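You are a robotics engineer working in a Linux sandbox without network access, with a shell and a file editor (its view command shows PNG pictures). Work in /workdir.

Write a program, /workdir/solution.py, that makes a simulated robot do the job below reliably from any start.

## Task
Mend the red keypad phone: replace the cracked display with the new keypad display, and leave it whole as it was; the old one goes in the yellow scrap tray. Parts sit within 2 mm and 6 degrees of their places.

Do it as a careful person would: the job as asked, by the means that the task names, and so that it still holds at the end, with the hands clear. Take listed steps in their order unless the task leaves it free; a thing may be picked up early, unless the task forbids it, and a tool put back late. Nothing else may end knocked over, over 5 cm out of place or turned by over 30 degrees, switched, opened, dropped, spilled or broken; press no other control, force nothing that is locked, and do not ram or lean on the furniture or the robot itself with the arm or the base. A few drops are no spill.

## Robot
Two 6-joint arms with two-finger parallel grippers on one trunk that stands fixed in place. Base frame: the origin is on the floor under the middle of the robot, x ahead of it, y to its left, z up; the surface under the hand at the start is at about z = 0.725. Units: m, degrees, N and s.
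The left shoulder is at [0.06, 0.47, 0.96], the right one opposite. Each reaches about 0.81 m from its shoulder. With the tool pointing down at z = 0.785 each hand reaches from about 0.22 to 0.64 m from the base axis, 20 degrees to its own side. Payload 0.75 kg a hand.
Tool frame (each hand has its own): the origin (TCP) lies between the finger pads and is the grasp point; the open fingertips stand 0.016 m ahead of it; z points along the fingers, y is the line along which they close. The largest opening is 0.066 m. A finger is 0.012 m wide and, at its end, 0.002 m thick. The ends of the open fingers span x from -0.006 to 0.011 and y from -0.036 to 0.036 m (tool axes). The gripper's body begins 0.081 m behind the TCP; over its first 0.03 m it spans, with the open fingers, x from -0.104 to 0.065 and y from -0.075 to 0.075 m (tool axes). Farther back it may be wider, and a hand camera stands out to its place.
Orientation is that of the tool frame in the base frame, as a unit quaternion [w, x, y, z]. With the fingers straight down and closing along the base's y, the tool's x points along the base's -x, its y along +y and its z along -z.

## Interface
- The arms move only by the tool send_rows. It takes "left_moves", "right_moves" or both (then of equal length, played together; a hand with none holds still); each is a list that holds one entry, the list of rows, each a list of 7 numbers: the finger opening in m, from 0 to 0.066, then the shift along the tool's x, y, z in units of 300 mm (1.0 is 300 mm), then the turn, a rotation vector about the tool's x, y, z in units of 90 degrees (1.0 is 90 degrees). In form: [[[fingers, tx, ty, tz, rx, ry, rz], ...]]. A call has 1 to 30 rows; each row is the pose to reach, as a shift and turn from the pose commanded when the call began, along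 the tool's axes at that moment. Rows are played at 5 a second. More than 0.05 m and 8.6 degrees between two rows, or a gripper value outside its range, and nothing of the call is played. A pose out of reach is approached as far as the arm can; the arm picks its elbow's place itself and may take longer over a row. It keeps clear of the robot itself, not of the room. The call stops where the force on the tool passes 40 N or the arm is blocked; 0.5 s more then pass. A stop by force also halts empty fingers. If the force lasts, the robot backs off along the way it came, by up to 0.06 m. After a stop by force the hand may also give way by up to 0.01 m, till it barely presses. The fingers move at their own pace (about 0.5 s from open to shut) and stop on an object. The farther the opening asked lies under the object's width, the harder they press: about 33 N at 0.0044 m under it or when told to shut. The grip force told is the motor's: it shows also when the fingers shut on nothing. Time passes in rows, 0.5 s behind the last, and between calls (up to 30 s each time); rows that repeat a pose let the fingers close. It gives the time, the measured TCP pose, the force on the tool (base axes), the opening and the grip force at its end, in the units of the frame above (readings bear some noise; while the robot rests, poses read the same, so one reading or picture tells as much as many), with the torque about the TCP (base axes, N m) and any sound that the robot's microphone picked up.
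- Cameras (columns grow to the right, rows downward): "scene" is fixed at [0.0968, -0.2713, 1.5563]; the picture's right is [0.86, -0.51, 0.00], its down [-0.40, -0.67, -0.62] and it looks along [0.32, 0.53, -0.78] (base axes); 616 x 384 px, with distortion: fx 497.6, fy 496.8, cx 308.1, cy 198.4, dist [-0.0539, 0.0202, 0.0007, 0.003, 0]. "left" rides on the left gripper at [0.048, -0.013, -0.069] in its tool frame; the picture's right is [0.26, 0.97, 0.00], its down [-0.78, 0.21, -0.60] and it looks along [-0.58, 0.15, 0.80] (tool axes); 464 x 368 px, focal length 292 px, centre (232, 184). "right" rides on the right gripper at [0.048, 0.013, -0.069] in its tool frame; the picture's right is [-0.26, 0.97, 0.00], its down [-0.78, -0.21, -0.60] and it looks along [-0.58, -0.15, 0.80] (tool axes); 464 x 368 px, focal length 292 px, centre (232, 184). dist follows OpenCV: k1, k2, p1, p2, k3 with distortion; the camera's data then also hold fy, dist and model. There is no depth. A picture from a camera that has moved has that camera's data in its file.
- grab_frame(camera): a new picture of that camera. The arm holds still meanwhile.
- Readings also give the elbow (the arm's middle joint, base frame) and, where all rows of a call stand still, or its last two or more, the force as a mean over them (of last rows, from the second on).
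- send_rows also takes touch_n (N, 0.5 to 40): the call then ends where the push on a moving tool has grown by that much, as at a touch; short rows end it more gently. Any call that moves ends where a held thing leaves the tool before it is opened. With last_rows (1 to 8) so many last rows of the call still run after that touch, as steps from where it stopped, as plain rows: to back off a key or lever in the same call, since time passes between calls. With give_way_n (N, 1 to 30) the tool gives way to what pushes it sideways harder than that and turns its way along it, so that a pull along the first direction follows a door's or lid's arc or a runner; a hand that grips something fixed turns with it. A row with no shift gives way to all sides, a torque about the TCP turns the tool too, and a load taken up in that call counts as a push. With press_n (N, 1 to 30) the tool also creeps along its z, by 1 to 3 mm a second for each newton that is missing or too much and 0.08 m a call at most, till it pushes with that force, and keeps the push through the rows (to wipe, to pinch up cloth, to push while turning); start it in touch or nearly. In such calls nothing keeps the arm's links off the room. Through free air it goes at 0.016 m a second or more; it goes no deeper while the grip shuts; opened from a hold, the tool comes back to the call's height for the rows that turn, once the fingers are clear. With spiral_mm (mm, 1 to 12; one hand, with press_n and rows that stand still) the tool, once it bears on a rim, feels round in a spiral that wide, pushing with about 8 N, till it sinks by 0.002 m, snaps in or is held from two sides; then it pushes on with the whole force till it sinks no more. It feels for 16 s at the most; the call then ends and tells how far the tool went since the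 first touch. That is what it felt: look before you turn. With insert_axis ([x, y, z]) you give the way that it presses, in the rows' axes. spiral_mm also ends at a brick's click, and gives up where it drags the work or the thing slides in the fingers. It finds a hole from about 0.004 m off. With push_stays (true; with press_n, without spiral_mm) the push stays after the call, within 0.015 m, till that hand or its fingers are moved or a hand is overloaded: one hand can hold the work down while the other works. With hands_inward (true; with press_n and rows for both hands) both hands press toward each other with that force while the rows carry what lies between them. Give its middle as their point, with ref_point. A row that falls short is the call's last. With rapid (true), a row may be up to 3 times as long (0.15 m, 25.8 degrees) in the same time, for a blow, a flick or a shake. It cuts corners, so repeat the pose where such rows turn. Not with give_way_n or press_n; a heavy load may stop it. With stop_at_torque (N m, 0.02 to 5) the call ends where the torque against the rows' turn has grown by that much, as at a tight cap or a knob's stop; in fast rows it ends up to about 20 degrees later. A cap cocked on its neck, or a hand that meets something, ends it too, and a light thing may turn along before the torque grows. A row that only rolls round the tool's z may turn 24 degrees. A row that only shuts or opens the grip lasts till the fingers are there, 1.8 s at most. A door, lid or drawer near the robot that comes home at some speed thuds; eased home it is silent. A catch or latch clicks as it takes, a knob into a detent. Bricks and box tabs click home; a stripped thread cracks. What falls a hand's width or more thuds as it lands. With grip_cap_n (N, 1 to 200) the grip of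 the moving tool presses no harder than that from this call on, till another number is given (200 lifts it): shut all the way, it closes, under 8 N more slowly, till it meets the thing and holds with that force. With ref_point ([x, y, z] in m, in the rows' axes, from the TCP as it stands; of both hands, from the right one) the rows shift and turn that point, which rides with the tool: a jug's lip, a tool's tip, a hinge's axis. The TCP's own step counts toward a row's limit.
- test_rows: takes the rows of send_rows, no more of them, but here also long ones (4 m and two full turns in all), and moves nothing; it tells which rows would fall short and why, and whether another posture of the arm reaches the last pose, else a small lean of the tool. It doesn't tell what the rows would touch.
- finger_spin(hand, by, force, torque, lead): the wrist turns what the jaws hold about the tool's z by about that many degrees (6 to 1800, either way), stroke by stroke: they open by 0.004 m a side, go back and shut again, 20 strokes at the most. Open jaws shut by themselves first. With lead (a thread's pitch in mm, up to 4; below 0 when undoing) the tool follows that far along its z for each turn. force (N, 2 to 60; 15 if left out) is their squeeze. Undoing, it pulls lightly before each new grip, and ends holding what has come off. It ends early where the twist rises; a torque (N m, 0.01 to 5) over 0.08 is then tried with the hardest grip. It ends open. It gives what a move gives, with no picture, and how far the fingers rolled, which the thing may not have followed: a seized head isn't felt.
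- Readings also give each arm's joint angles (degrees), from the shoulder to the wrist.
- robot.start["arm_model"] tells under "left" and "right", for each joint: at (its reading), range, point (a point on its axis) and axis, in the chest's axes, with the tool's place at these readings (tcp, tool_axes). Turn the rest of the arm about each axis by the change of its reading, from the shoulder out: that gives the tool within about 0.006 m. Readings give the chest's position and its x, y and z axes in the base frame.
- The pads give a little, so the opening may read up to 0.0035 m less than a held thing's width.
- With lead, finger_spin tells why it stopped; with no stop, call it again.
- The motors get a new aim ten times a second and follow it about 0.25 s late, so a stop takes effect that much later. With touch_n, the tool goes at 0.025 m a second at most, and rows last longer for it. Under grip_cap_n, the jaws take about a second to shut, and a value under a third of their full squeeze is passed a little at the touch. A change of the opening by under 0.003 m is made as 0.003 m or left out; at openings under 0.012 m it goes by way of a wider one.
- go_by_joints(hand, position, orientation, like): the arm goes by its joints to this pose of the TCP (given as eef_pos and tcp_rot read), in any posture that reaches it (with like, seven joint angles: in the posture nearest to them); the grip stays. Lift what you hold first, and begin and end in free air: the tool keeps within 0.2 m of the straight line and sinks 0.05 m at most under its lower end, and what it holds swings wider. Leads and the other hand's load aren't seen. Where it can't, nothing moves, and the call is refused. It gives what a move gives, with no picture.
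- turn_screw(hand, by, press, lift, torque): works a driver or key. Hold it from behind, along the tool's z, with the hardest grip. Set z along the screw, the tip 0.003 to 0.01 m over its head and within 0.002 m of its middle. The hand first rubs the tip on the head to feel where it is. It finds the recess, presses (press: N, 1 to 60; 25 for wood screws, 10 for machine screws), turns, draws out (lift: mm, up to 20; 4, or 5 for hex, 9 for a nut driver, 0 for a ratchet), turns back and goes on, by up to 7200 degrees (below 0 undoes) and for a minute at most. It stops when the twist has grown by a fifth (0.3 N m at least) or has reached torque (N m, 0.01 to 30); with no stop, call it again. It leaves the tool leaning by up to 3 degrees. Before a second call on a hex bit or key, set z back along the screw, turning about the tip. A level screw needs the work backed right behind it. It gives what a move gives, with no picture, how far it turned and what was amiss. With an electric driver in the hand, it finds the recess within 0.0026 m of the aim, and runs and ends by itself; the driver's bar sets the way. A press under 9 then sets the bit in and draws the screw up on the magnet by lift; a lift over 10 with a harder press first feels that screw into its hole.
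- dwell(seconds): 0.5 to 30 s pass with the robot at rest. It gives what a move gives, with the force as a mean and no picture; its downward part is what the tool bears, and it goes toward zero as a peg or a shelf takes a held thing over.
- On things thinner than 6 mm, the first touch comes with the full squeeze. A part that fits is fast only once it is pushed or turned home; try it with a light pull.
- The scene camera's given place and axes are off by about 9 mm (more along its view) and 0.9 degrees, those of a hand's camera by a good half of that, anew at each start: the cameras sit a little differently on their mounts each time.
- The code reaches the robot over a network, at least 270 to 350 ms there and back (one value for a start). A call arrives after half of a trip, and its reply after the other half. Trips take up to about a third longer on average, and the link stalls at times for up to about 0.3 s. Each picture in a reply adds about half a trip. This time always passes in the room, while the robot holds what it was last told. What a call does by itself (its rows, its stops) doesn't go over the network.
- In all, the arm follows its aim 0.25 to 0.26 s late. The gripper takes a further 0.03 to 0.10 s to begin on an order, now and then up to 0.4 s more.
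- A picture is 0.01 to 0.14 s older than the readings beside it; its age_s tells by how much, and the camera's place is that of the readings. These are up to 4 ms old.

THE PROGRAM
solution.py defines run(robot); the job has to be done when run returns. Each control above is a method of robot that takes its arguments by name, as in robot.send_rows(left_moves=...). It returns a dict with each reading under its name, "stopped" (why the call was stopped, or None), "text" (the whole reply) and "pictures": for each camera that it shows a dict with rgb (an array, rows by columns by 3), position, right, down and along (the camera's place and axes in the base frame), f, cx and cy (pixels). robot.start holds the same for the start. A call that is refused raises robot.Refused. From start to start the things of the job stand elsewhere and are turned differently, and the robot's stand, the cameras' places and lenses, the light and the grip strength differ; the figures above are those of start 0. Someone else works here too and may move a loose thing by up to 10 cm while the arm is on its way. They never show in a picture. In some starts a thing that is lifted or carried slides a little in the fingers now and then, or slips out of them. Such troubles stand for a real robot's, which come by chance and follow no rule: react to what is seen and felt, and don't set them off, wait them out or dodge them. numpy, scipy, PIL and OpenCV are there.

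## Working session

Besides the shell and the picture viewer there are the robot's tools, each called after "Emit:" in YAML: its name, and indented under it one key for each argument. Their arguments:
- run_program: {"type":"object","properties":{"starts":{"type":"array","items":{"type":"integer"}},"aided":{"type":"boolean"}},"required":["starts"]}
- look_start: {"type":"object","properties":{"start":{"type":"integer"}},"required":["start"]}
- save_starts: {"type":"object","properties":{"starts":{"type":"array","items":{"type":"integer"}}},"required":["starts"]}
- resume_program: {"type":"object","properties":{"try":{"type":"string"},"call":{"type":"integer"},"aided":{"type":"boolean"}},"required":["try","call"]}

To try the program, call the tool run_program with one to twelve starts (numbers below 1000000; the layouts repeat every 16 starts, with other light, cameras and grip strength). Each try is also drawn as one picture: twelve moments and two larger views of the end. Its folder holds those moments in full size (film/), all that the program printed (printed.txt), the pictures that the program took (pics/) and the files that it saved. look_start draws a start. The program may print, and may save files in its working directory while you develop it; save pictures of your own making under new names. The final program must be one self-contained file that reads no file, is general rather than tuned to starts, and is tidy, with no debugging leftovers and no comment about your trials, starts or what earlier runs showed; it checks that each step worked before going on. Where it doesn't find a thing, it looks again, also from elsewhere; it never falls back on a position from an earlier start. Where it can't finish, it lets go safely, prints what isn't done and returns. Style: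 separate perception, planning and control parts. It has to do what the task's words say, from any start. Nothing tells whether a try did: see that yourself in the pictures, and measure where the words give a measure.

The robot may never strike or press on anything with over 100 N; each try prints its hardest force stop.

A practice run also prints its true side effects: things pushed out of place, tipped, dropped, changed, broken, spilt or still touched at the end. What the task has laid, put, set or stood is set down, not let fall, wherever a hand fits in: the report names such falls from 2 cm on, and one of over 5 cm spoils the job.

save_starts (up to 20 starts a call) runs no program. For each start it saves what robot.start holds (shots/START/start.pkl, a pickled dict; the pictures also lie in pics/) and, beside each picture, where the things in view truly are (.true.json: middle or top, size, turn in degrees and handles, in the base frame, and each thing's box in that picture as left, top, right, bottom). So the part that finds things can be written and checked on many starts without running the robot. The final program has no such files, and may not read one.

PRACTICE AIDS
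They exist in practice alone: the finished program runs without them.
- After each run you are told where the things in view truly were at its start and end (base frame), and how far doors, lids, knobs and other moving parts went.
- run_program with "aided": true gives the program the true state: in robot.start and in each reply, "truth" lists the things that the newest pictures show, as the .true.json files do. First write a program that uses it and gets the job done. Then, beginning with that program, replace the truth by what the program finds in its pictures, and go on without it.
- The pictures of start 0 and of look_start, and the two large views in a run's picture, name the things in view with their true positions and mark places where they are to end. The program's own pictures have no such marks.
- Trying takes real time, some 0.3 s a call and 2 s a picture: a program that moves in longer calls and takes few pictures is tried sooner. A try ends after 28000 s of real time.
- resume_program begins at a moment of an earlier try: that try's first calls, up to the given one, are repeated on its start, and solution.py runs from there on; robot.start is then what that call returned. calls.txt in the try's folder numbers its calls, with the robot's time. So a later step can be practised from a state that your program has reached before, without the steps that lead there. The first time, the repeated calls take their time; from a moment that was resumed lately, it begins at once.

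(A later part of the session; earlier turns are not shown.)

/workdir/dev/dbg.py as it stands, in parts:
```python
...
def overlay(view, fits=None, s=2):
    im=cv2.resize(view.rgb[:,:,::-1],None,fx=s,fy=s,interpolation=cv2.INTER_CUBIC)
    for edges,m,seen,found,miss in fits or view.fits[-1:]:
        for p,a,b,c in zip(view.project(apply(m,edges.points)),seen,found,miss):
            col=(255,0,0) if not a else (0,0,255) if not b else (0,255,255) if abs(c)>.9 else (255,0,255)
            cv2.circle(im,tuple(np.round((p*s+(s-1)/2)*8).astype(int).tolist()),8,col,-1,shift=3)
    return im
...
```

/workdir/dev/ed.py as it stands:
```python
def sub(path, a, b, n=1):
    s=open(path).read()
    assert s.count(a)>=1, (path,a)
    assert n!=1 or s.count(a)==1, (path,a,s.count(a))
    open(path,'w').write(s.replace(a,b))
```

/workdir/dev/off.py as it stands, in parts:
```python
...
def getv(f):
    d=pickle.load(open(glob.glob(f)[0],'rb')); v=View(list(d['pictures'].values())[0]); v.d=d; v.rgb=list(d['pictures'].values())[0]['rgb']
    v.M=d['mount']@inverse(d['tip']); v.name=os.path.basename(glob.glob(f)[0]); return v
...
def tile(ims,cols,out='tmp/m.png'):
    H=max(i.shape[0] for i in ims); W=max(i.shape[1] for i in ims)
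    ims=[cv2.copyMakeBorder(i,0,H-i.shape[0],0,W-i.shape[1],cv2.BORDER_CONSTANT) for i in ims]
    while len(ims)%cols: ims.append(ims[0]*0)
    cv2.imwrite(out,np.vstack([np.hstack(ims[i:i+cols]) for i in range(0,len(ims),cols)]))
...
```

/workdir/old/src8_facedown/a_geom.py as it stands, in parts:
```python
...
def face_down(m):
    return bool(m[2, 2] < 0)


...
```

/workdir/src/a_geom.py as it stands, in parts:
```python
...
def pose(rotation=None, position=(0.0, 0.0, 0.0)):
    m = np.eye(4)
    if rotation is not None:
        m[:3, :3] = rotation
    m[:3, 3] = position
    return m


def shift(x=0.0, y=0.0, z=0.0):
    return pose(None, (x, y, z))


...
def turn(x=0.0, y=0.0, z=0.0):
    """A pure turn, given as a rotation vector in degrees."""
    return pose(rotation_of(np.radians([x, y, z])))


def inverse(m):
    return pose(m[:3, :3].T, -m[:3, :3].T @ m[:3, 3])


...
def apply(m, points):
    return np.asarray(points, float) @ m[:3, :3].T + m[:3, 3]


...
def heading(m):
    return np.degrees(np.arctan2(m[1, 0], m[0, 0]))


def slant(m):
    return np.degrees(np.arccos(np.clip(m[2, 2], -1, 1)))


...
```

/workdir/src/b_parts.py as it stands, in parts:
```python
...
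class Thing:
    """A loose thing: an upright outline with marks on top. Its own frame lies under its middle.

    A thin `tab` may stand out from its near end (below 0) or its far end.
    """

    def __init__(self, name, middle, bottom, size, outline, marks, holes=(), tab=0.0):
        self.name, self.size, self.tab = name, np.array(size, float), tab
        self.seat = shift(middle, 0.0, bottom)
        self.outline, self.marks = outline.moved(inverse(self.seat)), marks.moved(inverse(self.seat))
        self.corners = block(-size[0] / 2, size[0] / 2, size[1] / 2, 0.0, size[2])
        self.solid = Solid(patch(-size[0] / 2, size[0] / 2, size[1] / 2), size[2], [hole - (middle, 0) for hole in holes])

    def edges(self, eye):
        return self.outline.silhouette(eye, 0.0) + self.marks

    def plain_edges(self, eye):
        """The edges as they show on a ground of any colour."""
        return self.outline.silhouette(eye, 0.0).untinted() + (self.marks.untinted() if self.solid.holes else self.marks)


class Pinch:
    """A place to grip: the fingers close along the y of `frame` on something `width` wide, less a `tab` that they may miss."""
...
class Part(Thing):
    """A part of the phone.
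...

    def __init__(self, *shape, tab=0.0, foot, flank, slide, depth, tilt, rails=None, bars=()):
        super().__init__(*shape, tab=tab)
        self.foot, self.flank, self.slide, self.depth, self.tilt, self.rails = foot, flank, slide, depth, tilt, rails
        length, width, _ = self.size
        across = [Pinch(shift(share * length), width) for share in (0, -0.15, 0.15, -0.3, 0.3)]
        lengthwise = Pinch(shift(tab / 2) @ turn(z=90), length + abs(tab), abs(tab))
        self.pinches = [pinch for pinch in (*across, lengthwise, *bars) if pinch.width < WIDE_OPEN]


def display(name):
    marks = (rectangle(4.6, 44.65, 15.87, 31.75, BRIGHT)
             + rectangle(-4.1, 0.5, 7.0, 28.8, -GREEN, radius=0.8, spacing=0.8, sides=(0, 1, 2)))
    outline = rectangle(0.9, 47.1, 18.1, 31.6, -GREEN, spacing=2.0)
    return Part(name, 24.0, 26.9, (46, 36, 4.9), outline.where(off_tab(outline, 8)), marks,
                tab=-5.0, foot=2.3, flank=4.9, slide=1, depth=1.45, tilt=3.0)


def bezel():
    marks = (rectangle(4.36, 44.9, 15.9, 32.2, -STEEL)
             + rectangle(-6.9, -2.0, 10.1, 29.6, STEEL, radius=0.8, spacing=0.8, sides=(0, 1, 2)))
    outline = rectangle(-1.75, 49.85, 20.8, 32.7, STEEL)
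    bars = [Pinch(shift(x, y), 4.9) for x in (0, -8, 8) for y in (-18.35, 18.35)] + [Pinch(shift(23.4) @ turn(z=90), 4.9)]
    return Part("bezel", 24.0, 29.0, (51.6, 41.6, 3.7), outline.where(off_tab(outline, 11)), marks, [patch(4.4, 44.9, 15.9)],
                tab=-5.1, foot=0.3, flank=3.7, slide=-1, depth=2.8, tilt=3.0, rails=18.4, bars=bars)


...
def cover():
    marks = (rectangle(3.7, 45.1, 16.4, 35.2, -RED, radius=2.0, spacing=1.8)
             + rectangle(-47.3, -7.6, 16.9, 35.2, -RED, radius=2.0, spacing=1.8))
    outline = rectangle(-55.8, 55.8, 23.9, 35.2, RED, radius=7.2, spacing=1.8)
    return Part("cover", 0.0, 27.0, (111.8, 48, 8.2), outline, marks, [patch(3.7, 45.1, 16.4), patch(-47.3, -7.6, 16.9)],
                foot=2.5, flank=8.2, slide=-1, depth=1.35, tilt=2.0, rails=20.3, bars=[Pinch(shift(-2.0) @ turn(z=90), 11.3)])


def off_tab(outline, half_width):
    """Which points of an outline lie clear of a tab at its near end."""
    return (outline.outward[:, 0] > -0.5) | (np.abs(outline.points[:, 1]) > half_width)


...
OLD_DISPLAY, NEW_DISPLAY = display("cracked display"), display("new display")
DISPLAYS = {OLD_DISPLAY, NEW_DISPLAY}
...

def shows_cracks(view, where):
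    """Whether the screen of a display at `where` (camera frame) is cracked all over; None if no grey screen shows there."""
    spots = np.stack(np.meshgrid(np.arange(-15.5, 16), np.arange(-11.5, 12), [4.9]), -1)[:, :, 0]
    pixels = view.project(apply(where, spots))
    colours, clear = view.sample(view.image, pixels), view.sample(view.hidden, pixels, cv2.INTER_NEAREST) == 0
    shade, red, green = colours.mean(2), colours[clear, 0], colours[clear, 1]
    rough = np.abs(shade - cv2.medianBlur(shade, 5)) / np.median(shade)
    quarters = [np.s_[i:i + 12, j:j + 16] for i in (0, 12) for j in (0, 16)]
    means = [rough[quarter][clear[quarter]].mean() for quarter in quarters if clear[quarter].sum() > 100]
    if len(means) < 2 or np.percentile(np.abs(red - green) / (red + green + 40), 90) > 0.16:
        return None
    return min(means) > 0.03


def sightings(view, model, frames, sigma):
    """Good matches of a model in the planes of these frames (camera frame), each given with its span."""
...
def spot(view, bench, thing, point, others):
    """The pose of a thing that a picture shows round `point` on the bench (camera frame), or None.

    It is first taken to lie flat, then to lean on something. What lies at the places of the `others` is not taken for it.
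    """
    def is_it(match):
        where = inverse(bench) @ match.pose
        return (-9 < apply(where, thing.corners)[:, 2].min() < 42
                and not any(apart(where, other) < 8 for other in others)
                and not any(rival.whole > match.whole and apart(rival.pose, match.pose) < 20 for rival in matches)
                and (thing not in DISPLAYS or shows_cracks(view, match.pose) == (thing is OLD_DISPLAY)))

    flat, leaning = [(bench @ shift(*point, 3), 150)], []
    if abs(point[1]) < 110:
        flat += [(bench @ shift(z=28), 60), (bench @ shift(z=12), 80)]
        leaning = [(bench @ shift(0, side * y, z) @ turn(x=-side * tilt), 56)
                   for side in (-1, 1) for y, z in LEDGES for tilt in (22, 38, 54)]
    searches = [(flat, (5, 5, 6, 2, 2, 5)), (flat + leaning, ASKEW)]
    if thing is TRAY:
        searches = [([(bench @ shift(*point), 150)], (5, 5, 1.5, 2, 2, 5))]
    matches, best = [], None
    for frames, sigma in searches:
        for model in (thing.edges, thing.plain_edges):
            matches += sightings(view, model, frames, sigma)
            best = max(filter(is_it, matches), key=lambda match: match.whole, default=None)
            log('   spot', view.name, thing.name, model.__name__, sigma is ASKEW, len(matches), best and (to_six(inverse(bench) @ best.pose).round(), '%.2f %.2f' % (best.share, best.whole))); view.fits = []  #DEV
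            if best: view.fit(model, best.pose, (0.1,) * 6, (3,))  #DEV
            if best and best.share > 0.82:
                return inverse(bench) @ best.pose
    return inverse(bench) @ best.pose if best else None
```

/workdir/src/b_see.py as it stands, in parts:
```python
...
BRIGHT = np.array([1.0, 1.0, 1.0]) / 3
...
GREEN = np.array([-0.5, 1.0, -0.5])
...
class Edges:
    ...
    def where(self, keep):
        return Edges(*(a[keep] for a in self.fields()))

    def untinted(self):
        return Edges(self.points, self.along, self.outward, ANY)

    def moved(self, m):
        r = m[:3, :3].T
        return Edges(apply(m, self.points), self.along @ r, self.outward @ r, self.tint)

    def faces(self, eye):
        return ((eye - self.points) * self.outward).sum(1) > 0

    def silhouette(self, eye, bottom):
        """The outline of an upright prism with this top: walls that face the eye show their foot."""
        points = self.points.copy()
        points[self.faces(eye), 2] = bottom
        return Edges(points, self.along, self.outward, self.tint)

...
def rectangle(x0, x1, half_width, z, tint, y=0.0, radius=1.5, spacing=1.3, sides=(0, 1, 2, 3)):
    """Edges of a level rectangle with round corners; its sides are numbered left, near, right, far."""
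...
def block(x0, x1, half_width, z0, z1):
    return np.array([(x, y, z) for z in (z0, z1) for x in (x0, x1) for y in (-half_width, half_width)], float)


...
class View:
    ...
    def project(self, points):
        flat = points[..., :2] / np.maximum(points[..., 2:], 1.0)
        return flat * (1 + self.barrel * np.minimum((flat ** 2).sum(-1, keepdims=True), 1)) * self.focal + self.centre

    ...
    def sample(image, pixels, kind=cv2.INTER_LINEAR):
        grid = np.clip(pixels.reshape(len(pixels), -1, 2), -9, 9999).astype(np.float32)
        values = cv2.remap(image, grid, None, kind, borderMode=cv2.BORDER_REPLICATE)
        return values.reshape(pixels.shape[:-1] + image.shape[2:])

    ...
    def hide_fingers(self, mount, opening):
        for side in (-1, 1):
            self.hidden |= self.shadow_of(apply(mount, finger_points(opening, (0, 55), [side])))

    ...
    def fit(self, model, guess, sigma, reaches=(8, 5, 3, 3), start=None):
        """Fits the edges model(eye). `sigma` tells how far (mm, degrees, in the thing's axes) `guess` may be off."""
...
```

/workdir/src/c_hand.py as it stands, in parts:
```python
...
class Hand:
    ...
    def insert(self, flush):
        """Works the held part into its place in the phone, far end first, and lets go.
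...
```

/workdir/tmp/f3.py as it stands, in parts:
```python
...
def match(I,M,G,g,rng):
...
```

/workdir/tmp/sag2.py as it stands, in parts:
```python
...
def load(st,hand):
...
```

View /workdir/tmp/m.png

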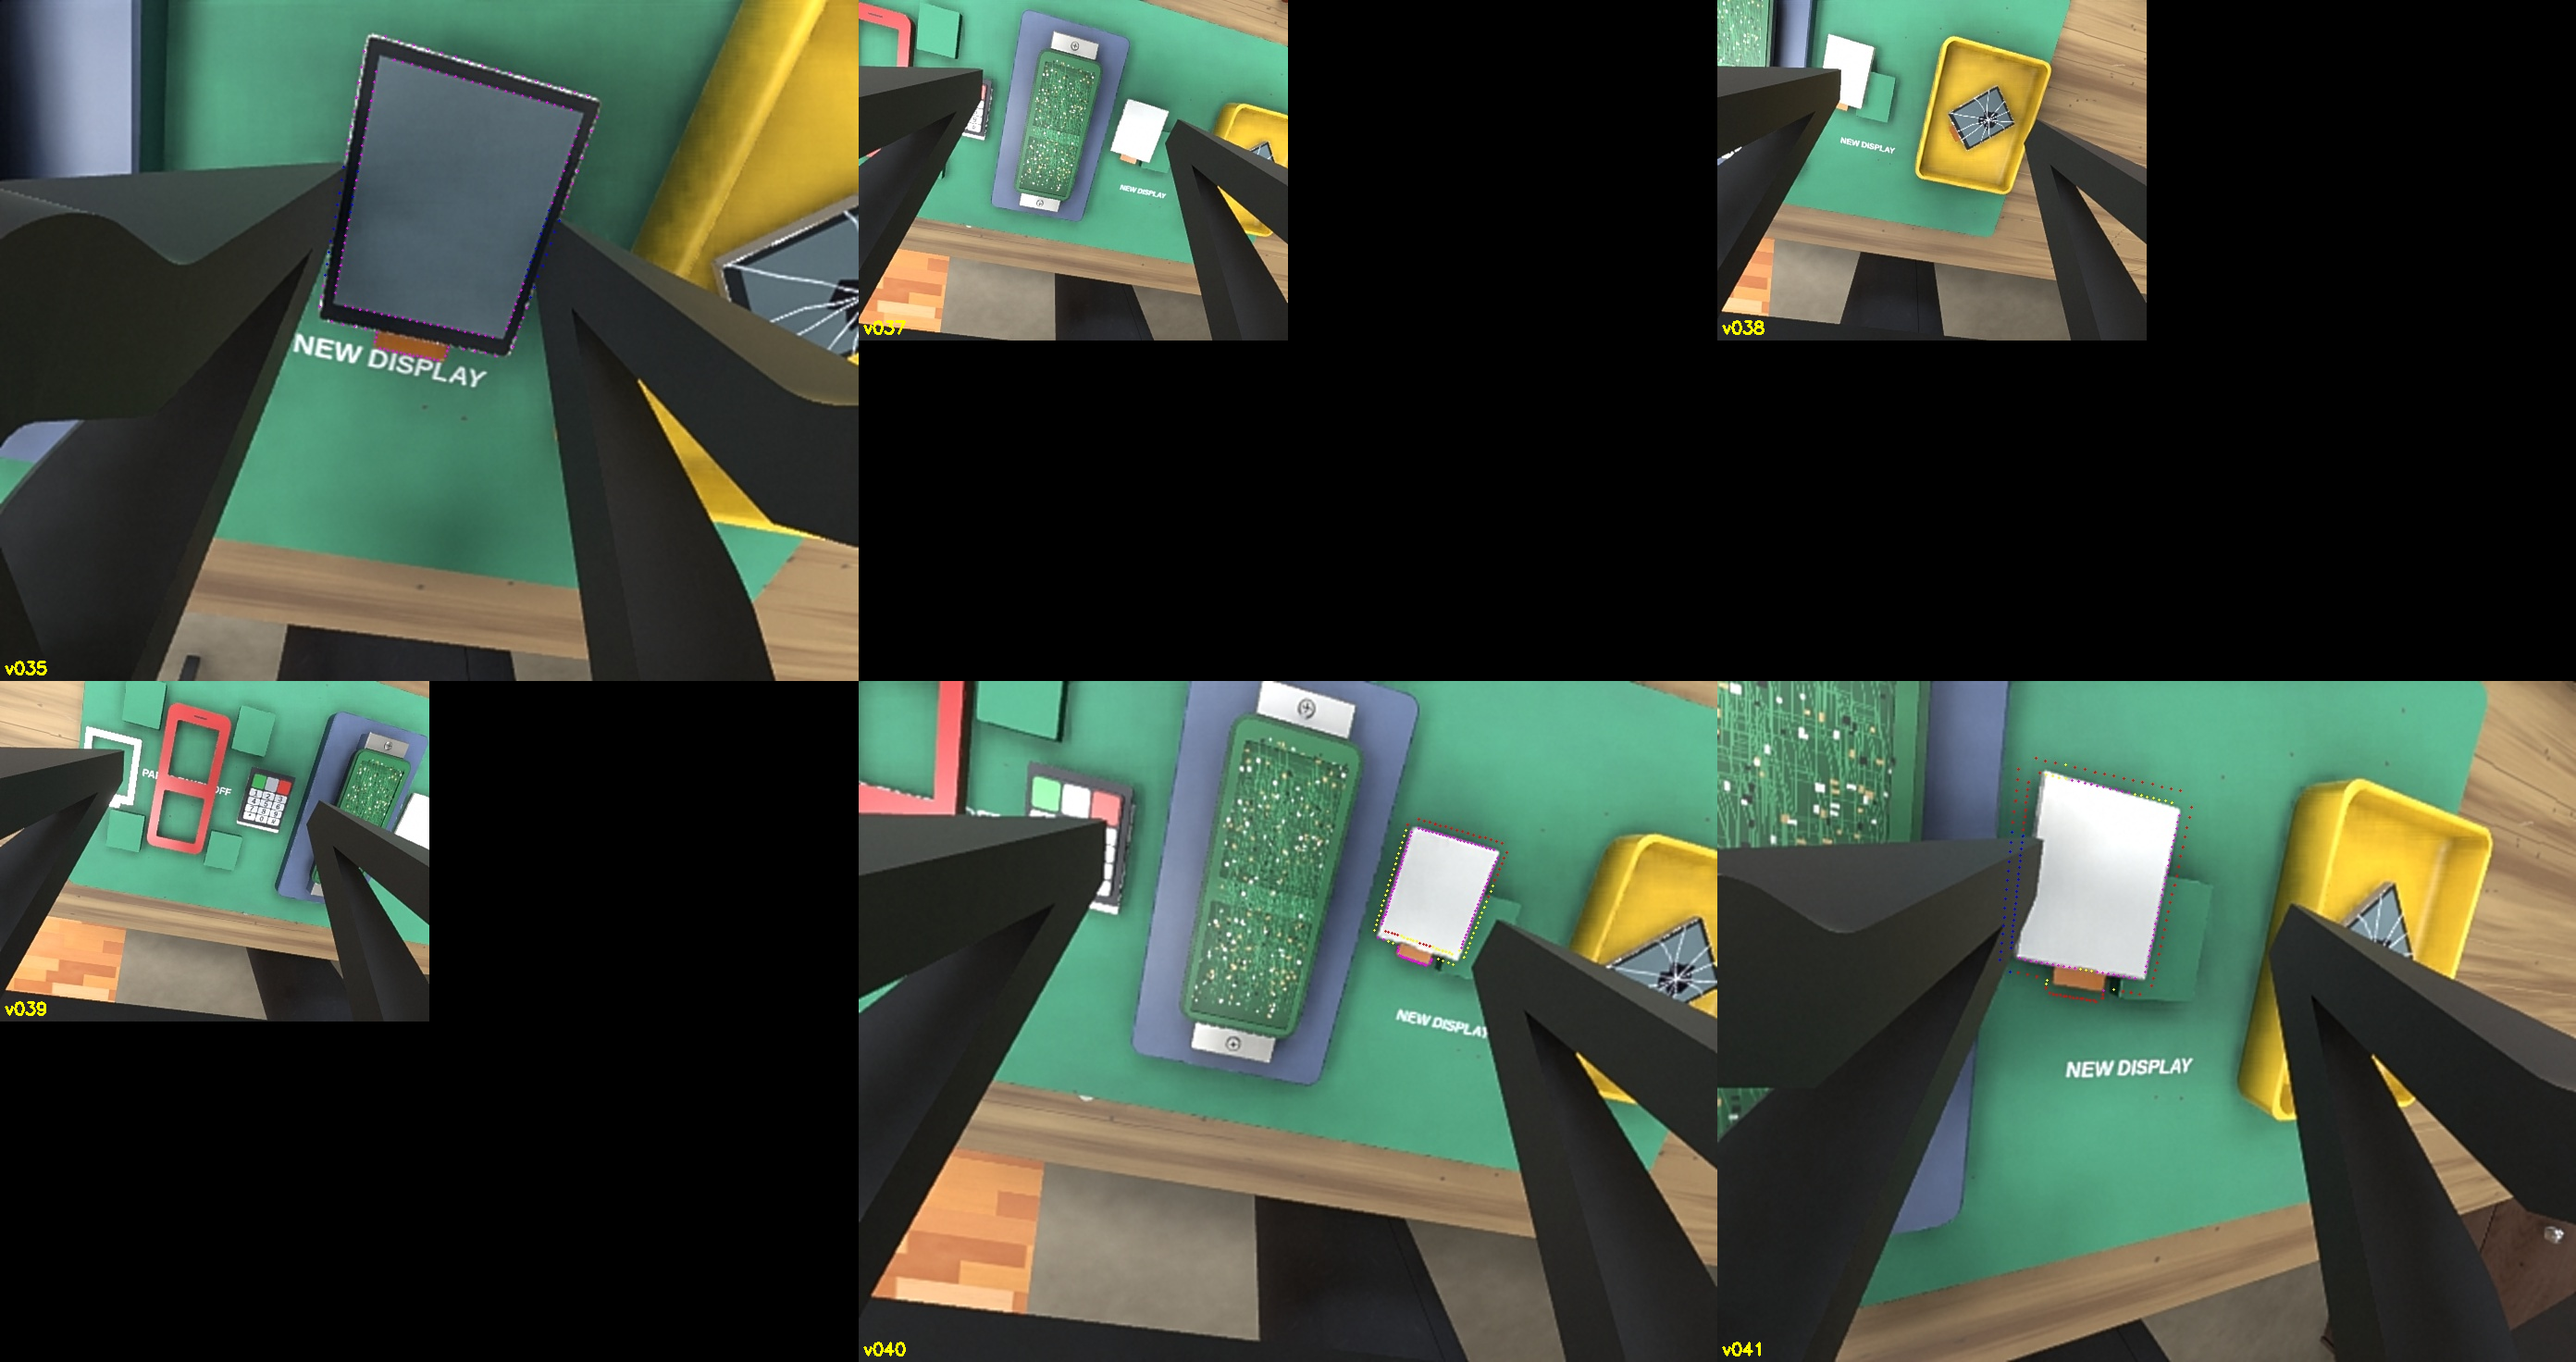

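```bash
cd /workdir; cat tmp/pl3.py; cat dev/off.py | head -40; python3 - <<'E'
import pickle,numpy as np
np.set_printoptions(precision=3,suppress=True,linewidth=150)
s=pickle.load(open('shots/0/start.pkl','rb'))
for h in ('left','right'):
    m=s['arm_model'][h]
    for k in ('at','range','point','axis','tcp'): print(h,k,np.array(m[k]).tolist())
E
diff -u old/src7/b_plan.py old/src8_facedown/b_plan.py | head -150
```

```text
import os,json,glob,sys; os.chdir('/workdir/tmp'); open('log.txt','w').close()
exec(open('/workdir/solution.py').read())
class Fake: Refused=KeyError
rng=np.random.default_rng(1)
def desc(p,plan):
    if not plan: return '-'
    g,s=plan; k=(p.pinches+p.back_pinches).index(g.pinch)%len(p.pinches)
    return '%s%s p%d L%d (%d,%d)'%('F' if 30<slant(s)<150 else 'park ',g.hand.name[0],k,g.lean,*s[:2,3])
for i in map(int,sys.argv[1:]):
    r=Fake(); r.start=pickle.load(open(f'/workdir/shots/{i}/start.pkl','rb'))
    T=json.load(open(glob.glob(f'/workdir/shots/{i}/pics/*scene.true.json')[0])); T=T if isinstance(T,list) else T['things']; T={t['name']:t for t in T}
    c=np.array(T['phone vice']['centre'])*1000; c[2]=729; J=Repair(r)
    for h in J.hands: h.bearings=Bearings(h.arm.kin,shift(*c))
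    t=T['yellow scrap tray']; J.places[TRAY]=shift(*(np.array(t['centre'][:2])*1000-c[:2]))@turn(z=t['yaw']+90); J.places[NEW_DISPLAY]=shift(0,-95,7)
    J.hands[0].at_work=True
    for p,at in ((COVER,shift(0,80)@turn(z=5)),(KEYS,None),(BEZEL,shift(10,-62,0)@turn(z=10)),(OLD_DISPLAY,shift(45,-64)@turn(z=-15))):
        _BEAT[0]=time.time()
        if at is not None:
            w=at@p.over; out=[]; t0=time.time()
            for k in range(3):
                J.places[p]=w; plan=J.plan.parking(p,w); out.append(desc(p,plan))
                if not plan or out[-1][0]=='F': break
                w=plan[1]
            print(i,c[:2],p.name,out,J.plan.note[0],'%.1fs'%(time.time()-t0),flush=True)
        if p is not OLD_DISPLAY: J.places[p]=p.seat; J.places[p]=J.plan.parking(p,p.seat)[1]
import os,sys,glob
os.chdir('/workdir/tmp')
for f in ('../src/a_geom.py','../src/b_see.py','../src/b_parts.py','../dev/dbg.py'): exec(open(f).read())
os.chdir('/workdir')
def getv(f):
    d=pickle.load(open(glob.glob(f)[0],'rb')); v=View(list(d['pictures'].values())[0]); v.d=d; v.rgb=list(d['pictures'].values())[0]['rgb']
    v.M=d['mount']@inverse(d['tip']); v.name=os.path.basename(glob.glob(f)[0]); return v
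def rect(v,z,x0,x1,y0,y1,s=8,M=None,d=10,gain=1):
    M=v.M if M is None else M
    xs=np.arange(x1,x0,-1/s); ys=np.arange(y1,y0,-1/s)
    X,Y=np.meshgrid(xs,ys,indexing='ij'); uv=v.project(apply(M,np.stack([X,Y,X*0+z],-1)))
    im=cv2.remap(v.rgb[:,:,::-1],uv[...,0].astype(np.float32),uv[...,1].astype(np.float32),cv2.INTER_CUBIC)
    im=np.clip(im*float(gain),0,255).astype(np.uint8)
    for x in range(int(np.ceil(x0/d))*d,int(x1)+1,d):
        r=int(round((x1-x)*s)); cv2.line(im,(0,r),(10,r),(255,255,0),1); cv2.putText(im,str(x),(12,r+4),0,0.4,(255,255,0),1)
        for y in range(int(np.ceil(y0/d))*d,int(y1)+1,d): cv2.circle(im,(int(round((y1-y)*s)),r),1,(255,0,255),-1)
    for y in range(int(np.ceil(y0/d))*d,int(y1)+1,d):
        u=int(round((y1-y)*s)); cv2.line(im,(u,0),(u,10),(255,255,0),1); cv2.putText(im,str(y),(u-10,22),0,0.4,(255,255,0),1)
    return im
def tile(ims,cols,out='tmp/m.png'):
    H=max(i.shape[0] for i in ims); W=max(i.shape[1] for i in ims)
    ims=[cv2.copyMakeBorder(i,0,H-i.shape[0],0,W-i.shape[1],cv2.BORDER_CONSTANT) for i in ims]
    while len(ims)%cols: ims.append(ims[0]*0)
    cv2.imwrite(out,np.vstack([np.hstack(ims[i:i+cols]) for i in range(0,len(ims),cols)]))
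import re
KEY={'cover':'COVER','keypad':'KEYS','bezel':'BEZEL','cracked':'OLD_DISPLAY','new':'NEW_DISPLAY','scrap':'TRAY'}
def logged(run,which):
    """(view, kind, pose in W) for the logged fits of a thing"""
    for l in open(run+'/log.txt'):
        m=re.match(r'\s+(v\d+) (\w+).*? (off|at) \[(.*?)\] ([\d.]+)',l)
        if not m or m.group(2)!=which: continue
        th=globals()[KEY[which]]; W=to_pose(np.array(m.group(4).split(),float))
        if m.group(3)=='off': W=th.seat@W
        v=getv(run+'/'+m.group(1)+'.pkl'); v.hide_fingers(v.d['mount'],v.d['opening'])
        yield v,('held' if v.d['held'] else 'rest')+'-'+m.group(3),W
left at [18.49, 0.11, 0.0, 102.03, -0.02, 79.0, 18.29]
left range [[-175.0, 175.0], [-104.0, 70.0], [0.0, 0.0], [2.0, 178.0], [-175.0, 175.0], [-105.0, 126.0], [-175.0, 175.0]]
left point [[0.06, 0.47, -0.048], [0.06, 0.47, 0.0], [0.06, 0.47, 0.0], [0.117, 0.4509, 0.2999], [0.3025, 0.3889, 0.2578], [0.3952, 0.3579, 0.2368], [0.3932, 0.3586, 0.132]]
left axis [[0.0, 0.0, -1.0], [0.3171, 0.9484, 0.0], [0.0, 0.0, 0.0], [0.3171, 0.9484, 0.0], [-0.9272, 0.31, 0.2104], [0.3171, 0.9484, 0.0003], [0.0188, -0.0066, 0.9998]]
left tcp [0.3915, 0.3593, 0.0371]
right at [57.51, 43.48, 0.0, 38.52, 0.08, 99.48, 57.04]
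right range [[-175.0, 175.0], [-104.0, 70.0], [0.0, 0.0], [2.0, 178.0], [-175.0, 175.0], [-105.0, 126.0], [-175.0, 175.0]]
right point [[0.06, -0.47, -0.0481], [0.06, -0.47, 0.0], [0.06, -0.47, 0.0], [0.1941, -0.2594, 0.1767], [0.3005, -0.0924, 0.2046], [0.3537, -0.0089, 0.2185], [0.3521, -0.0111, 0.1138]]
right axis [[0.0, 0.0, 1.0], [-0.8435, 0.5372, 0.0], [0.0, 0.0, 0.0], [-0.8435, 0.5372, 0.0], [0.5319, 0.8353, 0.1393], [-0.8436, 0.537, 0.0014], [-0.015, -0.0209, -0.9997]]
right tcp [0.3508, -0.013, 0.0188]
--- old/src7/b_plan.py	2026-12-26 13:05:25.703879849 +0000
+++ old/src8_facedown/b_plan.py	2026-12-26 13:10:42.591374634 +0000
@@ -16,9 +16,11 @@
 FIXTURE = [Solid(patch(-80, 80, 42), 11.5), Solid(patch(-68.5, 68.5, 17), 23.4), Solid(patch(-55.6, 55.6, BODY_HALF), 28.3)]
 TRAY_INSIDE, TRAY_FLOOR = TRAY.solid.holes[0][1], 4.0
 TRAY_BOTTOM = Solid(TRAY.solid.area, TRAY_FLOOR)
-GRIPPER_FACE = np.array([(x, y, -97.0) for x in np.linspace(-107.4, 62, 8) for y in np.linspace(-75, 75, 7)])
+GRIPPER_FACE = np.array([(x, y, -97.0) for x in np.linspace(-107.4, 62, 8) for y in np.linspace(-75, 75, 7)]
+                        + [(62.0, y, -78.0) for y in (-35, 0, 35)])
 STAND_FRONT, STAND_TOP = 210.0, 836.0
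-LEANS, LOOSE_LEANS = range(-12, 37, 3), range(-36, 49, 6)
+LEANS, LOOSE_LEANS, STEEP_LEANS = range(-12, 37, 3), range(-36, 49, 6), range(27, 46, 3)
+PAST_UPRIGHT = 103.0
 DEEPEST_FOOT, LEAST_BITE, RELEASE = 0.3, 1.2, 7.0
 
 
@@ -27,10 +29,6 @@
     return turn(z=yaw) @ turn(y=-lean) @ turn(x=180)
 
 
-def level(m):
-    return pose(None, m[:3, 3]) @ turn(z=heading(m))
-
-
 def alike(a, b, most=(25, 25, 6, 8, 8, 15)):
     """Whether two poses differ by less than `most` (mm and degrees)."""
     return bool((np.abs(gap(a, b)) < most).all())
@@ -155,7 +153,7 @@
 
     def grounded(self, part, where):
         """A part's pose, raised by as much as it seems to be sunk into what it lies on."""
-        return shift(z=np.clip(-self.clearance(apply(where, part.corners[:4]), part, -1.5), 0, 3)) @ where
+        return shift(z=np.clip(-self.clearance(apply(where, part.corners), part, -1.5), 0, 3)) @ where
 
     def finger_room(self, part, where, grip, opening=None):
         """How high the open fingers stand over what lies round a part; the gripper's body must stay well clear."""
@@ -171,18 +169,18 @@
         """The grips across a part's middle, with their costs, in which it can be taken from where it is."""
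         seated, rests = near_seat(part, where), self.grounded(part, where)
         for hand, lean, yaw, play in itertools.product(self.hands, LEANS, (0, 180), (9.0,) if seated else (5.5, 3.5)):
-            grip = Grip(hand, part.pinches[0], lean, yaw, part.foot, play)
+            grip = Grip(hand, part.pinches_at(where)[0], lean, yaw, part.foot, play)
             if self.strain(hand, [grip.on(where)]) == np.inf or self.snags_at(grip.on(where)) > (2 if seated else 0):
                 continue
             if seated or (slant(where) < 6 and self.finger_room(part, rests, grip) > -0.8):
                 yield (lean - 10) ** 2 / 40 + 4 * (play < 5), grip
 
-    def loose_grips(self, part, where):
+    def loose_grips(self, part, where, leans=LOOSE_LEANS):
         """The best few grips of each kind, with their costs, for a part that leans or is hemmed in."""
         rests = self.grounded(part, where)
-        for hand, pinch, yaw in itertools.product(self.hands, part.pinches, (0, 180)):
+        for hand, pinch, yaw in itertools.product(self.hands, part.pinches_at(where), (0, 180)):
             options = []
-            for lean, play in itertools.product(LOOSE_LEANS, (5.0, 3.0)):
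+            for lean, play in itertools.product(leans, (5.0, 3.0)):
                 deepest = Grip(hand, pinch, lean, yaw, DEEPEST_FOOT, play)
                 tip = deepest.on(where)
                 strain = self.strain(hand, [tip])
@@ -220,11 +218,30 @@
     def at_seat(part, tip):
         return [part.seat @ tip, part.seat @ turn(y=part.tilt) @ tip]
 
+    def overturning(self, part, where):
+        """A grip in which a part can be tipped past upright, and a place on its edge from which it falls on its other side."""
+        spots, options = sorted(self.free_spots(part, where[:2, 3]), key=lambda spot: spot[0])[:200:4], []
+        for (cost, grip), yaw in itertools.product(self.loose_grips(part, where, STEEP_LEANS), (0, 180)):
+            ahead = np.sign(grip.tip[:3, 2] @ grip.pinch.frame[:3, 0])
+            tipped = turn(z=yaw + heading(grip.pinch.frame)) @ turn(y=ahead * PAST_UPRIGHT) @ inverse(grip.pinch.frame)
+            corners = apply(tipped, part.corners)
+            foot, top = corners[corners[:, 2].argsort()[:2]].mean(0), np.ptp(corners[:, 2])
+            stands = shift(*(-foot - top / 2 * unit((corners.mean(0) - foot) * (1, 1, 0)))) @ tipped
+            if apply(stands @ grip.tip, GRIPPER_FACE)[:, 2].min() > 4:
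+                options += [(cost + far + top / 4, grip.hand, [grip.on(where), spot @ stands @ grip.tip], (grip, spot @ stands))
+                            for far, spot in spots]
+        return self.cheapest(options, allowed=lambda result: self.finger_room(part, result[1], result[0]) > 2)
+
     def parking(self, part, where):
         """A grip, and a spot on the mat: if there is one, a spot from which the part can later be taken where it has to go."""
         seated = near_seat(part, where)
         spots = list(self.free_spots(part, (0, 0) if seated else where[:2, 3]))
-        onward = self.scrapping if part is OLD_DISPLAY else self.fitting
+        onward = self.scrapping if part is OLD_DISPLAY else self.overturning if face_down(where) else self.fitting
+        plan = onward(part, where) if onward == self.overturning else None
+        if plan:
+            return plan
+        if face_down(where):
+            spots = [(far, spot @ part.over) for far, spot in spots[::2]]
 
         @functools.lru_cache(None)
         def leads_on(index):
@@ -250,14 +267,14 @@
     def fitting(self, part, where):
         """A grip in which a part can be both taken and fitted, and its place in the phone."""
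         return self.cheapest((cost, grip.hand, [grip.on(where)] + self.at_seat(part, grip.tip), (grip, part.seat))
-                             for cost, grip in self.grips(part, where))
+                             for cost, grip in self.grips(part, where) if not face_down(where))
 
     def tray_poses(self, part, tip):
         """Poses, with their costs, in which a part held so stands on the tray's floor with the fingers clear of its rim."""
         tray = self.places[TRAY]
         fingers = apply(tip, finger_points(part.size[1] + 6, (0, 20)))
         for yaw, pitch in itertools.product(range(-180, 180, 12), (0, 8, 16)):
-            turned = turn(z=yaw) @ turn(y=-pitch * np.sign(tip[0, 0]))
+            turned = turn(z=yaw) @ turn(y=-pitch * np.sign(tip[0, 0])) @ turn(x=0 if face_down(tip) else 180)
             low, high = box_round(apply(turned, np.vstack([part.corners, fingers])))
             margin = (TRAY_INSIDE - (high - low) / 2).min()
             lift = TRAY_FLOOR - apply(turned, part.corners)[:, 2].min()
```

View /workdir/runs/075_start55/film.png

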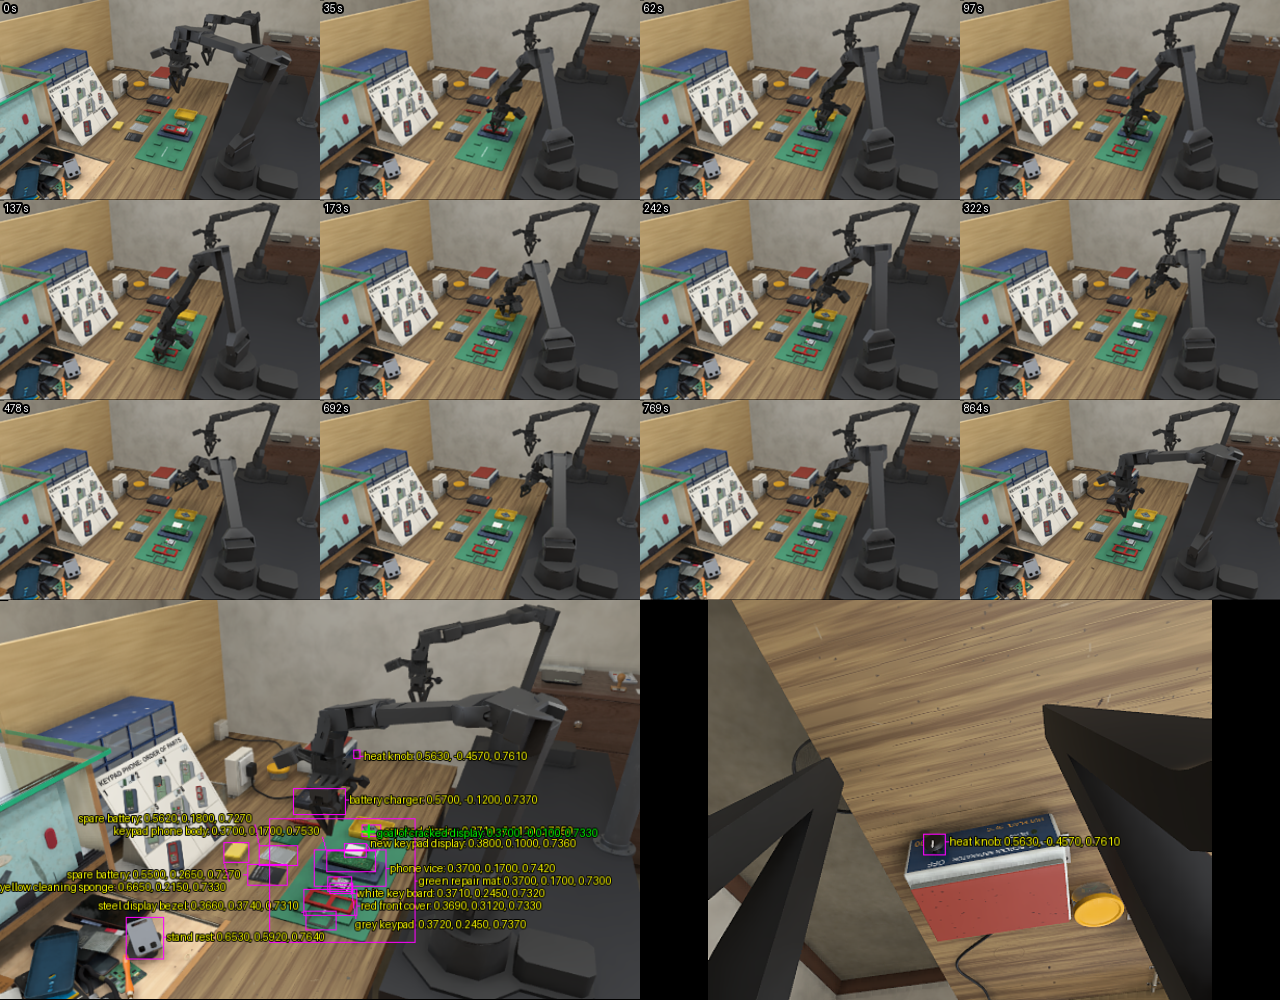

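```bash
cd /workdir; cat dev/ed.py; diff -u old/src7/a_geom.py old/src8_facedown/a_geom.py; diff -u old/src7/b_parts.py old/src8_facedown/b_parts.py; diff -u old/src7/c_hand.py old/src8_facedown/c_hand.py; diff -u old/src7/d_job.py old/src8_facedown/d_job.py; cat tmp/t4.py
```

```text
def sub(path, a, b, n=1):
    s=open(path).read()
    assert s.count(a)>=1, (path,a)
    assert n!=1 or s.count(a)==1, (path,a,s.count(a))
    open(path,'w').write(s.replace(a,b))
--- old/src7/a_geom.py	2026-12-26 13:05:25.704014039 +0000
+++ old/src8_facedown/a_geom.py	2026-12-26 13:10:42.591457004 +0000
@@ -94,7 +94,16 @@
 
 
 def slant(m):
-    return np.degrees(np.arccos(np.clip(m[2, 2], -1, 1)))
+    """How far (degrees) a thing is from lying flat, whichever way up."""
+    return np.degrees(np.arccos(min(abs(m[2, 2]), 1.0)))
+
+
+def face_down(m):
+    return bool(m[2, 2] < 0)
+
+
+def level(m):
+    return pose(None, m[:3, 3]) @ turn(z=heading(m)) @ turn(x=180 * face_down(m))
 
 
 def least_squares(residuals, x, rounds=6):
--- old/src7/b_parts.py	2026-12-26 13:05:25.703772169 +0000
+++ old/src8_facedown/b_parts.py	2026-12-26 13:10:42.591333204 +0000
@@ -54,7 +54,7 @@
 
     def __init__(self, name, middle, bottom, size, outline, marks, holes=(), tab=0.0):
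         self.name, self.size, self.tab = name, np.array(size, float), tab
-        self.seat = shift(middle, 0.0, bottom)
+        self.seat, self.over = shift(middle, 0.0, bottom), shift(z=size[2]) @ turn(x=180)
         self.outline, self.marks = outline.moved(inverse(self.seat)), marks.moved(inverse(self.seat))
         self.corners = block(-size[0] / 2, size[0] / 2, size[1] / 2, 0.0, size[2])
         self.solid = Solid(patch(-size[0] / 2, size[0] / 2, size[1] / 2), size[2], [hole - (middle, 0) for hole in holes])
@@ -89,6 +89,10 @@
         across = [Pinch(shift(share * length), width) for share in (0, -0.15, 0.15, -0.3, 0.3)]
         lengthwise = Pinch(shift(tab / 2) @ turn(z=90), length + abs(tab), abs(tab))
         self.pinches = [pinch for pinch in (*across, lengthwise, *bars) if pinch.width < WIDE_OPEN]
+        self.back_pinches = [Pinch(self.over @ pinch.frame, pinch.width, pinch.tab) for pinch in self.pinches]
+
+    def pinches_at(self, where):
+        return self.back_pinches if face_down(where) else self.pinches
 
 
 def display(name):
--- old/src7/c_hand.py	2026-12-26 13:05:25.703735179 +0000
+++ old/src8_facedown/c_hand.py	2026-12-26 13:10:42.591296044 +0000
@@ -277,6 +277,8 @@
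             self.arm.relax()
         self.held = None
         self.arm.set_fingers(self.pinch.width + RELEASE)
+        if slant(where) > 50:
+            self.move(self.tip() @ shift(z=-35), pace=5.0)
         self.rise(self.lowest(self.tip()) + HOVER, pace=5.0)
         return where
 
@@ -296,7 +298,8 @@
             if gap(self.tip(), tip)[2] > 1.5 - depth:
                 break
         part, where = self.held, self.let_go()
-        return shift(z=apply(where, part.corners)[:, 2].min() - where[2, 3]) @ level(where)
+        flat = level(where)
+        return shift(z=apply(where, part.corners)[:, 2].min() - apply(flat, part.corners)[:, 2].min()) @ flat
 
     def insert(self, flush):
         """Works the held part into its place in the phone, far end first, and lets go.
--- old/src7/d_job.py	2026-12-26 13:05:25.703916699 +0000
+++ old/src8_facedown/d_job.py	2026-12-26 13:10:42.591421184 +0000
@@ -140,7 +140,7 @@
             if not grip.hand.at_work:
                 self.use(grip.hand)
                 continue
-            log('PLAN', plan.__name__, part.name, grip.hand.name, 'pinch', part.pinches.index(grip.pinch), 'lean', grip.lean, 'z %.1f' % grip.tip[2, 3], 'op %d' % grip.opening, to_six(place)[[0, 1, 5]], *self.plan.note)  #DEV
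+            log('PLAN', plan.__name__, part.name, grip.hand.name, 'pinch', (part.pinches + part.back_pinches).index(grip.pinch), 'lean', grip.lean, 'z %.1f' % grip.tip[2, 3], 'op %d' % grip.opening, to_six(place)[[0, 1, 5]], *self.plan.note)  #DEV
             where = self.places[part] = grip.hand.hover(part, expected, grip)
             if part is not NEW_DISPLAY and height_over_seat(part, where) < 1.4:
                 self.flush.setdefault(part, corner_heights(part, where))
@@ -200,7 +200,7 @@
 
     def take_off(self, part):
         where = self.locate(part)
-        if where[2, 3] > 3 or slant(where) > 3:
+        if where[2, 3] > 3 or slant(where) > 3 or face_down(where):
             self.park(part)
 
     def scrap(self, part):
# offline regression of spot() on the views of stress runs that have a truth line
exec(open('/workdir/dev/off.py').read())
log=lambda *a:None
cases=[]
for run in sorted(glob.glob('runs/'+sys.argv[1]+'*')):
    L=open(run+'/log.txt').read().split('\n'); cnt={}
    for i,l in enumerate(L):
        m=re.match(r'\s+TRUE (.*?) \[(.*?)\] yaw (\S+) tilt (\S+)',l)
        p=re.match(r'\s+spot (v\d+) (\w+)',L[i-1])
        if m and p and p.group(2)!='scrap' and i>14:
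            key=(m.group(1),m.group(2)); cnt[key]=cnt.get(key,0)+1
            if cnt[key]<=int(sys.argv[2]): cases.append((run,p.group(1),globals()[KEY[p.group(2)]],np.array(m.group(2).split(),float),float(m.group(3)),float(m.group(4))))
for run,n,th,c,yaw,tilt in cases:
    v=getv(f'{run}/{n}.pkl'); v.hide_fingers(v.d['mount'],v.d['opening'])
    point=(v.d['tip']@shift(-(0.47*130-5),0,130))[:2,3]
    t=time.time(); w=spot(v,v.M,th,point,[])
    px=v.project(apply(v.M,c)); inview=0<px[0]<464 and 0<px[1]<368
    print(run[5:],n,th.name[:7],'true',c,yaw,tilt,'inview' if inview else 'out','->',None if w is None else (apply(w,(0,0,th.size[2]/2)).round(),round(heading(w)),round(slant(w))),'%.1fs'%(time.time()-t),flush=True)
```

```bash
cd /workdir; cp old/src8_facedown/a_geom.py src/a_geom.py; cp old/src8_facedown/b_parts.py src/b_parts.py; cat > tmp/ed1.py <<'E'
import sys; sys.path.insert(0,'/workdir/dev')
from ed import sub
p='src/b_see.py'
sub(p,'''        """The outline of an upright prism with this top: walls that face the eye show their foot."""
        points = self.points.copy()
        points[self.faces(eye), 2] = bottom
''','''        """The outline of an upright prism with this top: walls that face the eye show the end that is farther from it."""
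        points = self.points.copy()
        points[self.faces(eye) == (eye[2] > bottom), 2] = bottom
''')
p='src/b_parts.py'
sub(p,'''    """A loose thing: an upright outline with marks on top. Its own frame lies under its middle.

    A thin `tab` may stand out from its near end (below 0) or its far end.
    """

    def __init__(self, name, middle, bottom, size, outline, marks, holes=(), tab=0.0):
''','''    """A loose thing: an upright outline with marks on its face. Its own frame lies under its middle.

    A thin `tab` may stand out from its near end (below 0) or its far end. With marks on its `back`, it is also known face down.
    """

    def __init__(self, name, middle, bottom, size, outline, marks, holes=(), tab=0.0, back=None):
''')
sub(p,'''        self.corners = block(-size''','''        self.back = back and back.moved(inverse(self.seat))
        self.corners = block(-size''')
sub(p,'''    def edges(self, eye):
        return self.outline.silhouette(eye, 0.0) + self.marks
''','''    def marks_toward(self, eye):
        return self.back if self.back and eye[2] < 0 else self.marks

    def edges(self, eye):
        return self.outline.silhouette(eye, 0.0) + self.marks_toward(eye)
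''')
sub(p,'''        return self.outline.silhouette(eye, 0.0).untinted() + (self.marks.untinted() if self.solid.holes else self.marks)
''','''        marks = self.marks_toward(eye)
        return self.outline.silhouette(eye, 0.0).untinted() + (marks.untinted() if self.solid.holes else marks)
''')
sub(p,'''    def __init__(self, *shape, tab=0.0, foot, flank, slide, depth, tilt, rails=None, bars=()):
        super().__init__(*shape, tab=tab)
''','''    def __init__(self, *shape, foot, flank, slide, depth, tilt, rails=None, bars=(), **looks):
        super().__init__(*shape, **looks)
''')
sub(p,'''    marks = (rectangle(4.6, 44.65, 15.87, 31.75, BRIGHT)
             + rectangle(-4.1, 0.5, 7.0, 28.8, -GREEN, radius=0.8, spacing=0.8, sides=(0, 1, 2)))
    outline = rectangle(0.9, 47.1, 18.1, 31.6, -GREEN, spacing=2.0)
    return Part(name, 24.0, 26.9, (46, 36, 4.9), outline.where(off_tab(outline, 8)), marks,
                tab=-5.0, foot''','''    tab = rectangle(-4.1, 0.5, 7.0, 28.8, -GREEN, radius=0.8, spacing=0.8, sides=(0, 1, 2))
    screen, plate = rectangle(4.6, 44.65, 15.87, 31.75, BRIGHT), rectangle(0.9, 47.1, 18.1, 26.9, BRIGHT, spacing=2.0)
    outline = rectangle(0.9, 47.1, 18.1, 31.6, -GREEN, spacing=2.0)
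    return Part(name, 24.0, 26.9, (46, 36, 4.9), outline.where(off_tab(outline, 8)), screen + tab,
                back=plate + tab, tab=-5.0, foot''')
sub(p,'''                tab=-5.1, foot=0.3,''','''                back=marks, tab=-5.1, foot=0.3,''')
sub(p,'''                foot=2.5, flank=8.2, slide=-1, depth=1.35, tilt=2.0, rails=20.3, bars=[Pinch(shift(-2.0) @ turn(z=90), 11.3)])''',
'''                back=marks, foot=2.5, flank=8.2, slide=-1, depth=1.35, tilt=2.0, rails=20.3,
                bars=[Pinch(shift(-2.0) @ turn(z=90), 11.3)])''')
sub(p,'''def shows_cracks(view, where):
    """Whether the screen of a display at `where` (camera frame) is cracked all over; None if no grey screen shows there."""
    spots = np.stack(np.meshgrid(np.arange(-15.5, 16), np.arange(-11.5, 12), [4.9]), -1)[:, :, 0]
    pixels = view.project(apply(where, spots))
    colours, clear = view.sample(view.image, pixels), view.sample(view.hidden, pixels, cv2.INTER_NEAREST) == 0
''','''def display_colours(view, where, z):
    """The colours in the middle of a display at `where` (camera frame), and which of them are in sight."""
    pixels = view.project(apply(where, np.stack(np.meshgrid(np.arange(-15.5, 16), np.arange(-11.5, 12), [z]), -1)[:, :, 0]))
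    return view.sample(view.image, pixels), view.sample(view.hidden, pixels, cv2.INTER_NEAREST) == 0


def shows_white_back(view, where):
    colours, clear = display_colours(view, where, 0.0)
    return clear.sum() > 200 and np.percentile(colours[clear].min(1), 20) > 1.2 * np.median(view.image[view.hidden == 0])


def shows_cracks(view, where):
    """Whether the screen of a display is cracked all over; None if no grey screen shows there."""
    colours, clear = display_colours(view, where, 4.9)
''')
sub(p,'''    It is first taken to lie flat, then to lean on something. What lies at the places of the `others` is not taken for it.
    """
''','''    It is first taken to lie flat, then to lean on something, either way up. What lies at the places of the `others`
    is not taken for it.
    """
    def may_show(match):
        return thing not in DISPLAYS or not face_down(inverse(bench) @ match.pose) or shows_white_back(view, match.pose)

''')
sub(p,'''                and (thing not in DISPLAYS or shows_cracks(view, match.pose) == (thing is OLD_DISPLAY)))''',
'''                and (thing not in DISPLAYS or face_down(where) or shows_cracks(view, match.pose) == (thing is OLD_DISPLAY)))''')
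sub(p,'''        for model in (thing.edges, thing.plain_edges):
            matches += sightings(view, model, frames, sigma)
''','''        sides = [frames] + [[(frame @ thing.over, span) for frame, span in frames]] * bool(thing.back)
        for model in (thing.edges, thing.plain_edges):
            matches += [match for side in sides for match in sightings(view, model, side, sigma) if may_show(match)]
''')
E
python3 tmp/ed1.py; cat > tmp/t5.py <<'E'
exec(open('/workdir/dev/off.py').read())
log=lambda *a:None
ims=[]
run,th=sys.argv[1],globals()[sys.argv[2]]
for n in sys.argv[3:]:
    v=getv(f'runs/{run}/{n}.pkl'); v.hide_fingers(v.d['mount'],v.d['opening'])
    point=(v.d['tip']@shift(-(0.47*130-5),0,130))[:2,3]
    t=time.time(); w=spot(v,v.M,th,point,[])
    if w is None: print(n,None,'%.1fs'%(time.time()-t)); continue
    m=v.fit(th.edges,v.M@w,(1,)*6,(3,))
    c,cl=display_colours(v,m.pose,0.)
    print(n,apply(w,(0,0,th.size[2]/2)).round(1),round(heading(w)),round(slant(w)),face_down(w),'%.2f %.2f'%(m.share,m.whole),'white %.2f'%(np.percentile(c[cl].min(1),20)/np.median(v.image[v.hidden==0])),'%.1fs'%(time.time()-t),flush=True)
    im=overlay(v,s=4); px=(v.project(m.pose[:3,3])*4).astype(int); r=int(th.size[0]*.75*292/np.linalg.norm(m.pose[:3,3])*4)
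    im=cv2.copyMakeBorder(im,r,r,r,r,cv2.BORDER_CONSTANT)[max(px[1],0):px[1]+2*r,max(px[0],0):px[0]+2*r]; ims.append(cv2.resize(im,(450,450)))
if ims: tile(ims,4)
E
python3 tmp/t5.py 075_start55 NEW_DISPLAY v037 v038 v039 v040 v041 v043 v044 v046 v047 v052 v060 v031
```

```text
Traceback (most recent call last):
  File "/workdir/tmp/t5.py", line 1, in <module>
    exec(open('/workdir/dev/off.py').read())
    ~~~~^^^^^^^^^^^^^^^^^^^^^^^^^^^^^^^^^^^^
  File "<string>", line 3, in <module>
  File "<string>", line 142, in <module>
  File "<string>", line 132, in cover
  File "<string>", line 95, in __init__
NameError: name 'tab' is not defined. Did you mean: 'self.tab'?
```

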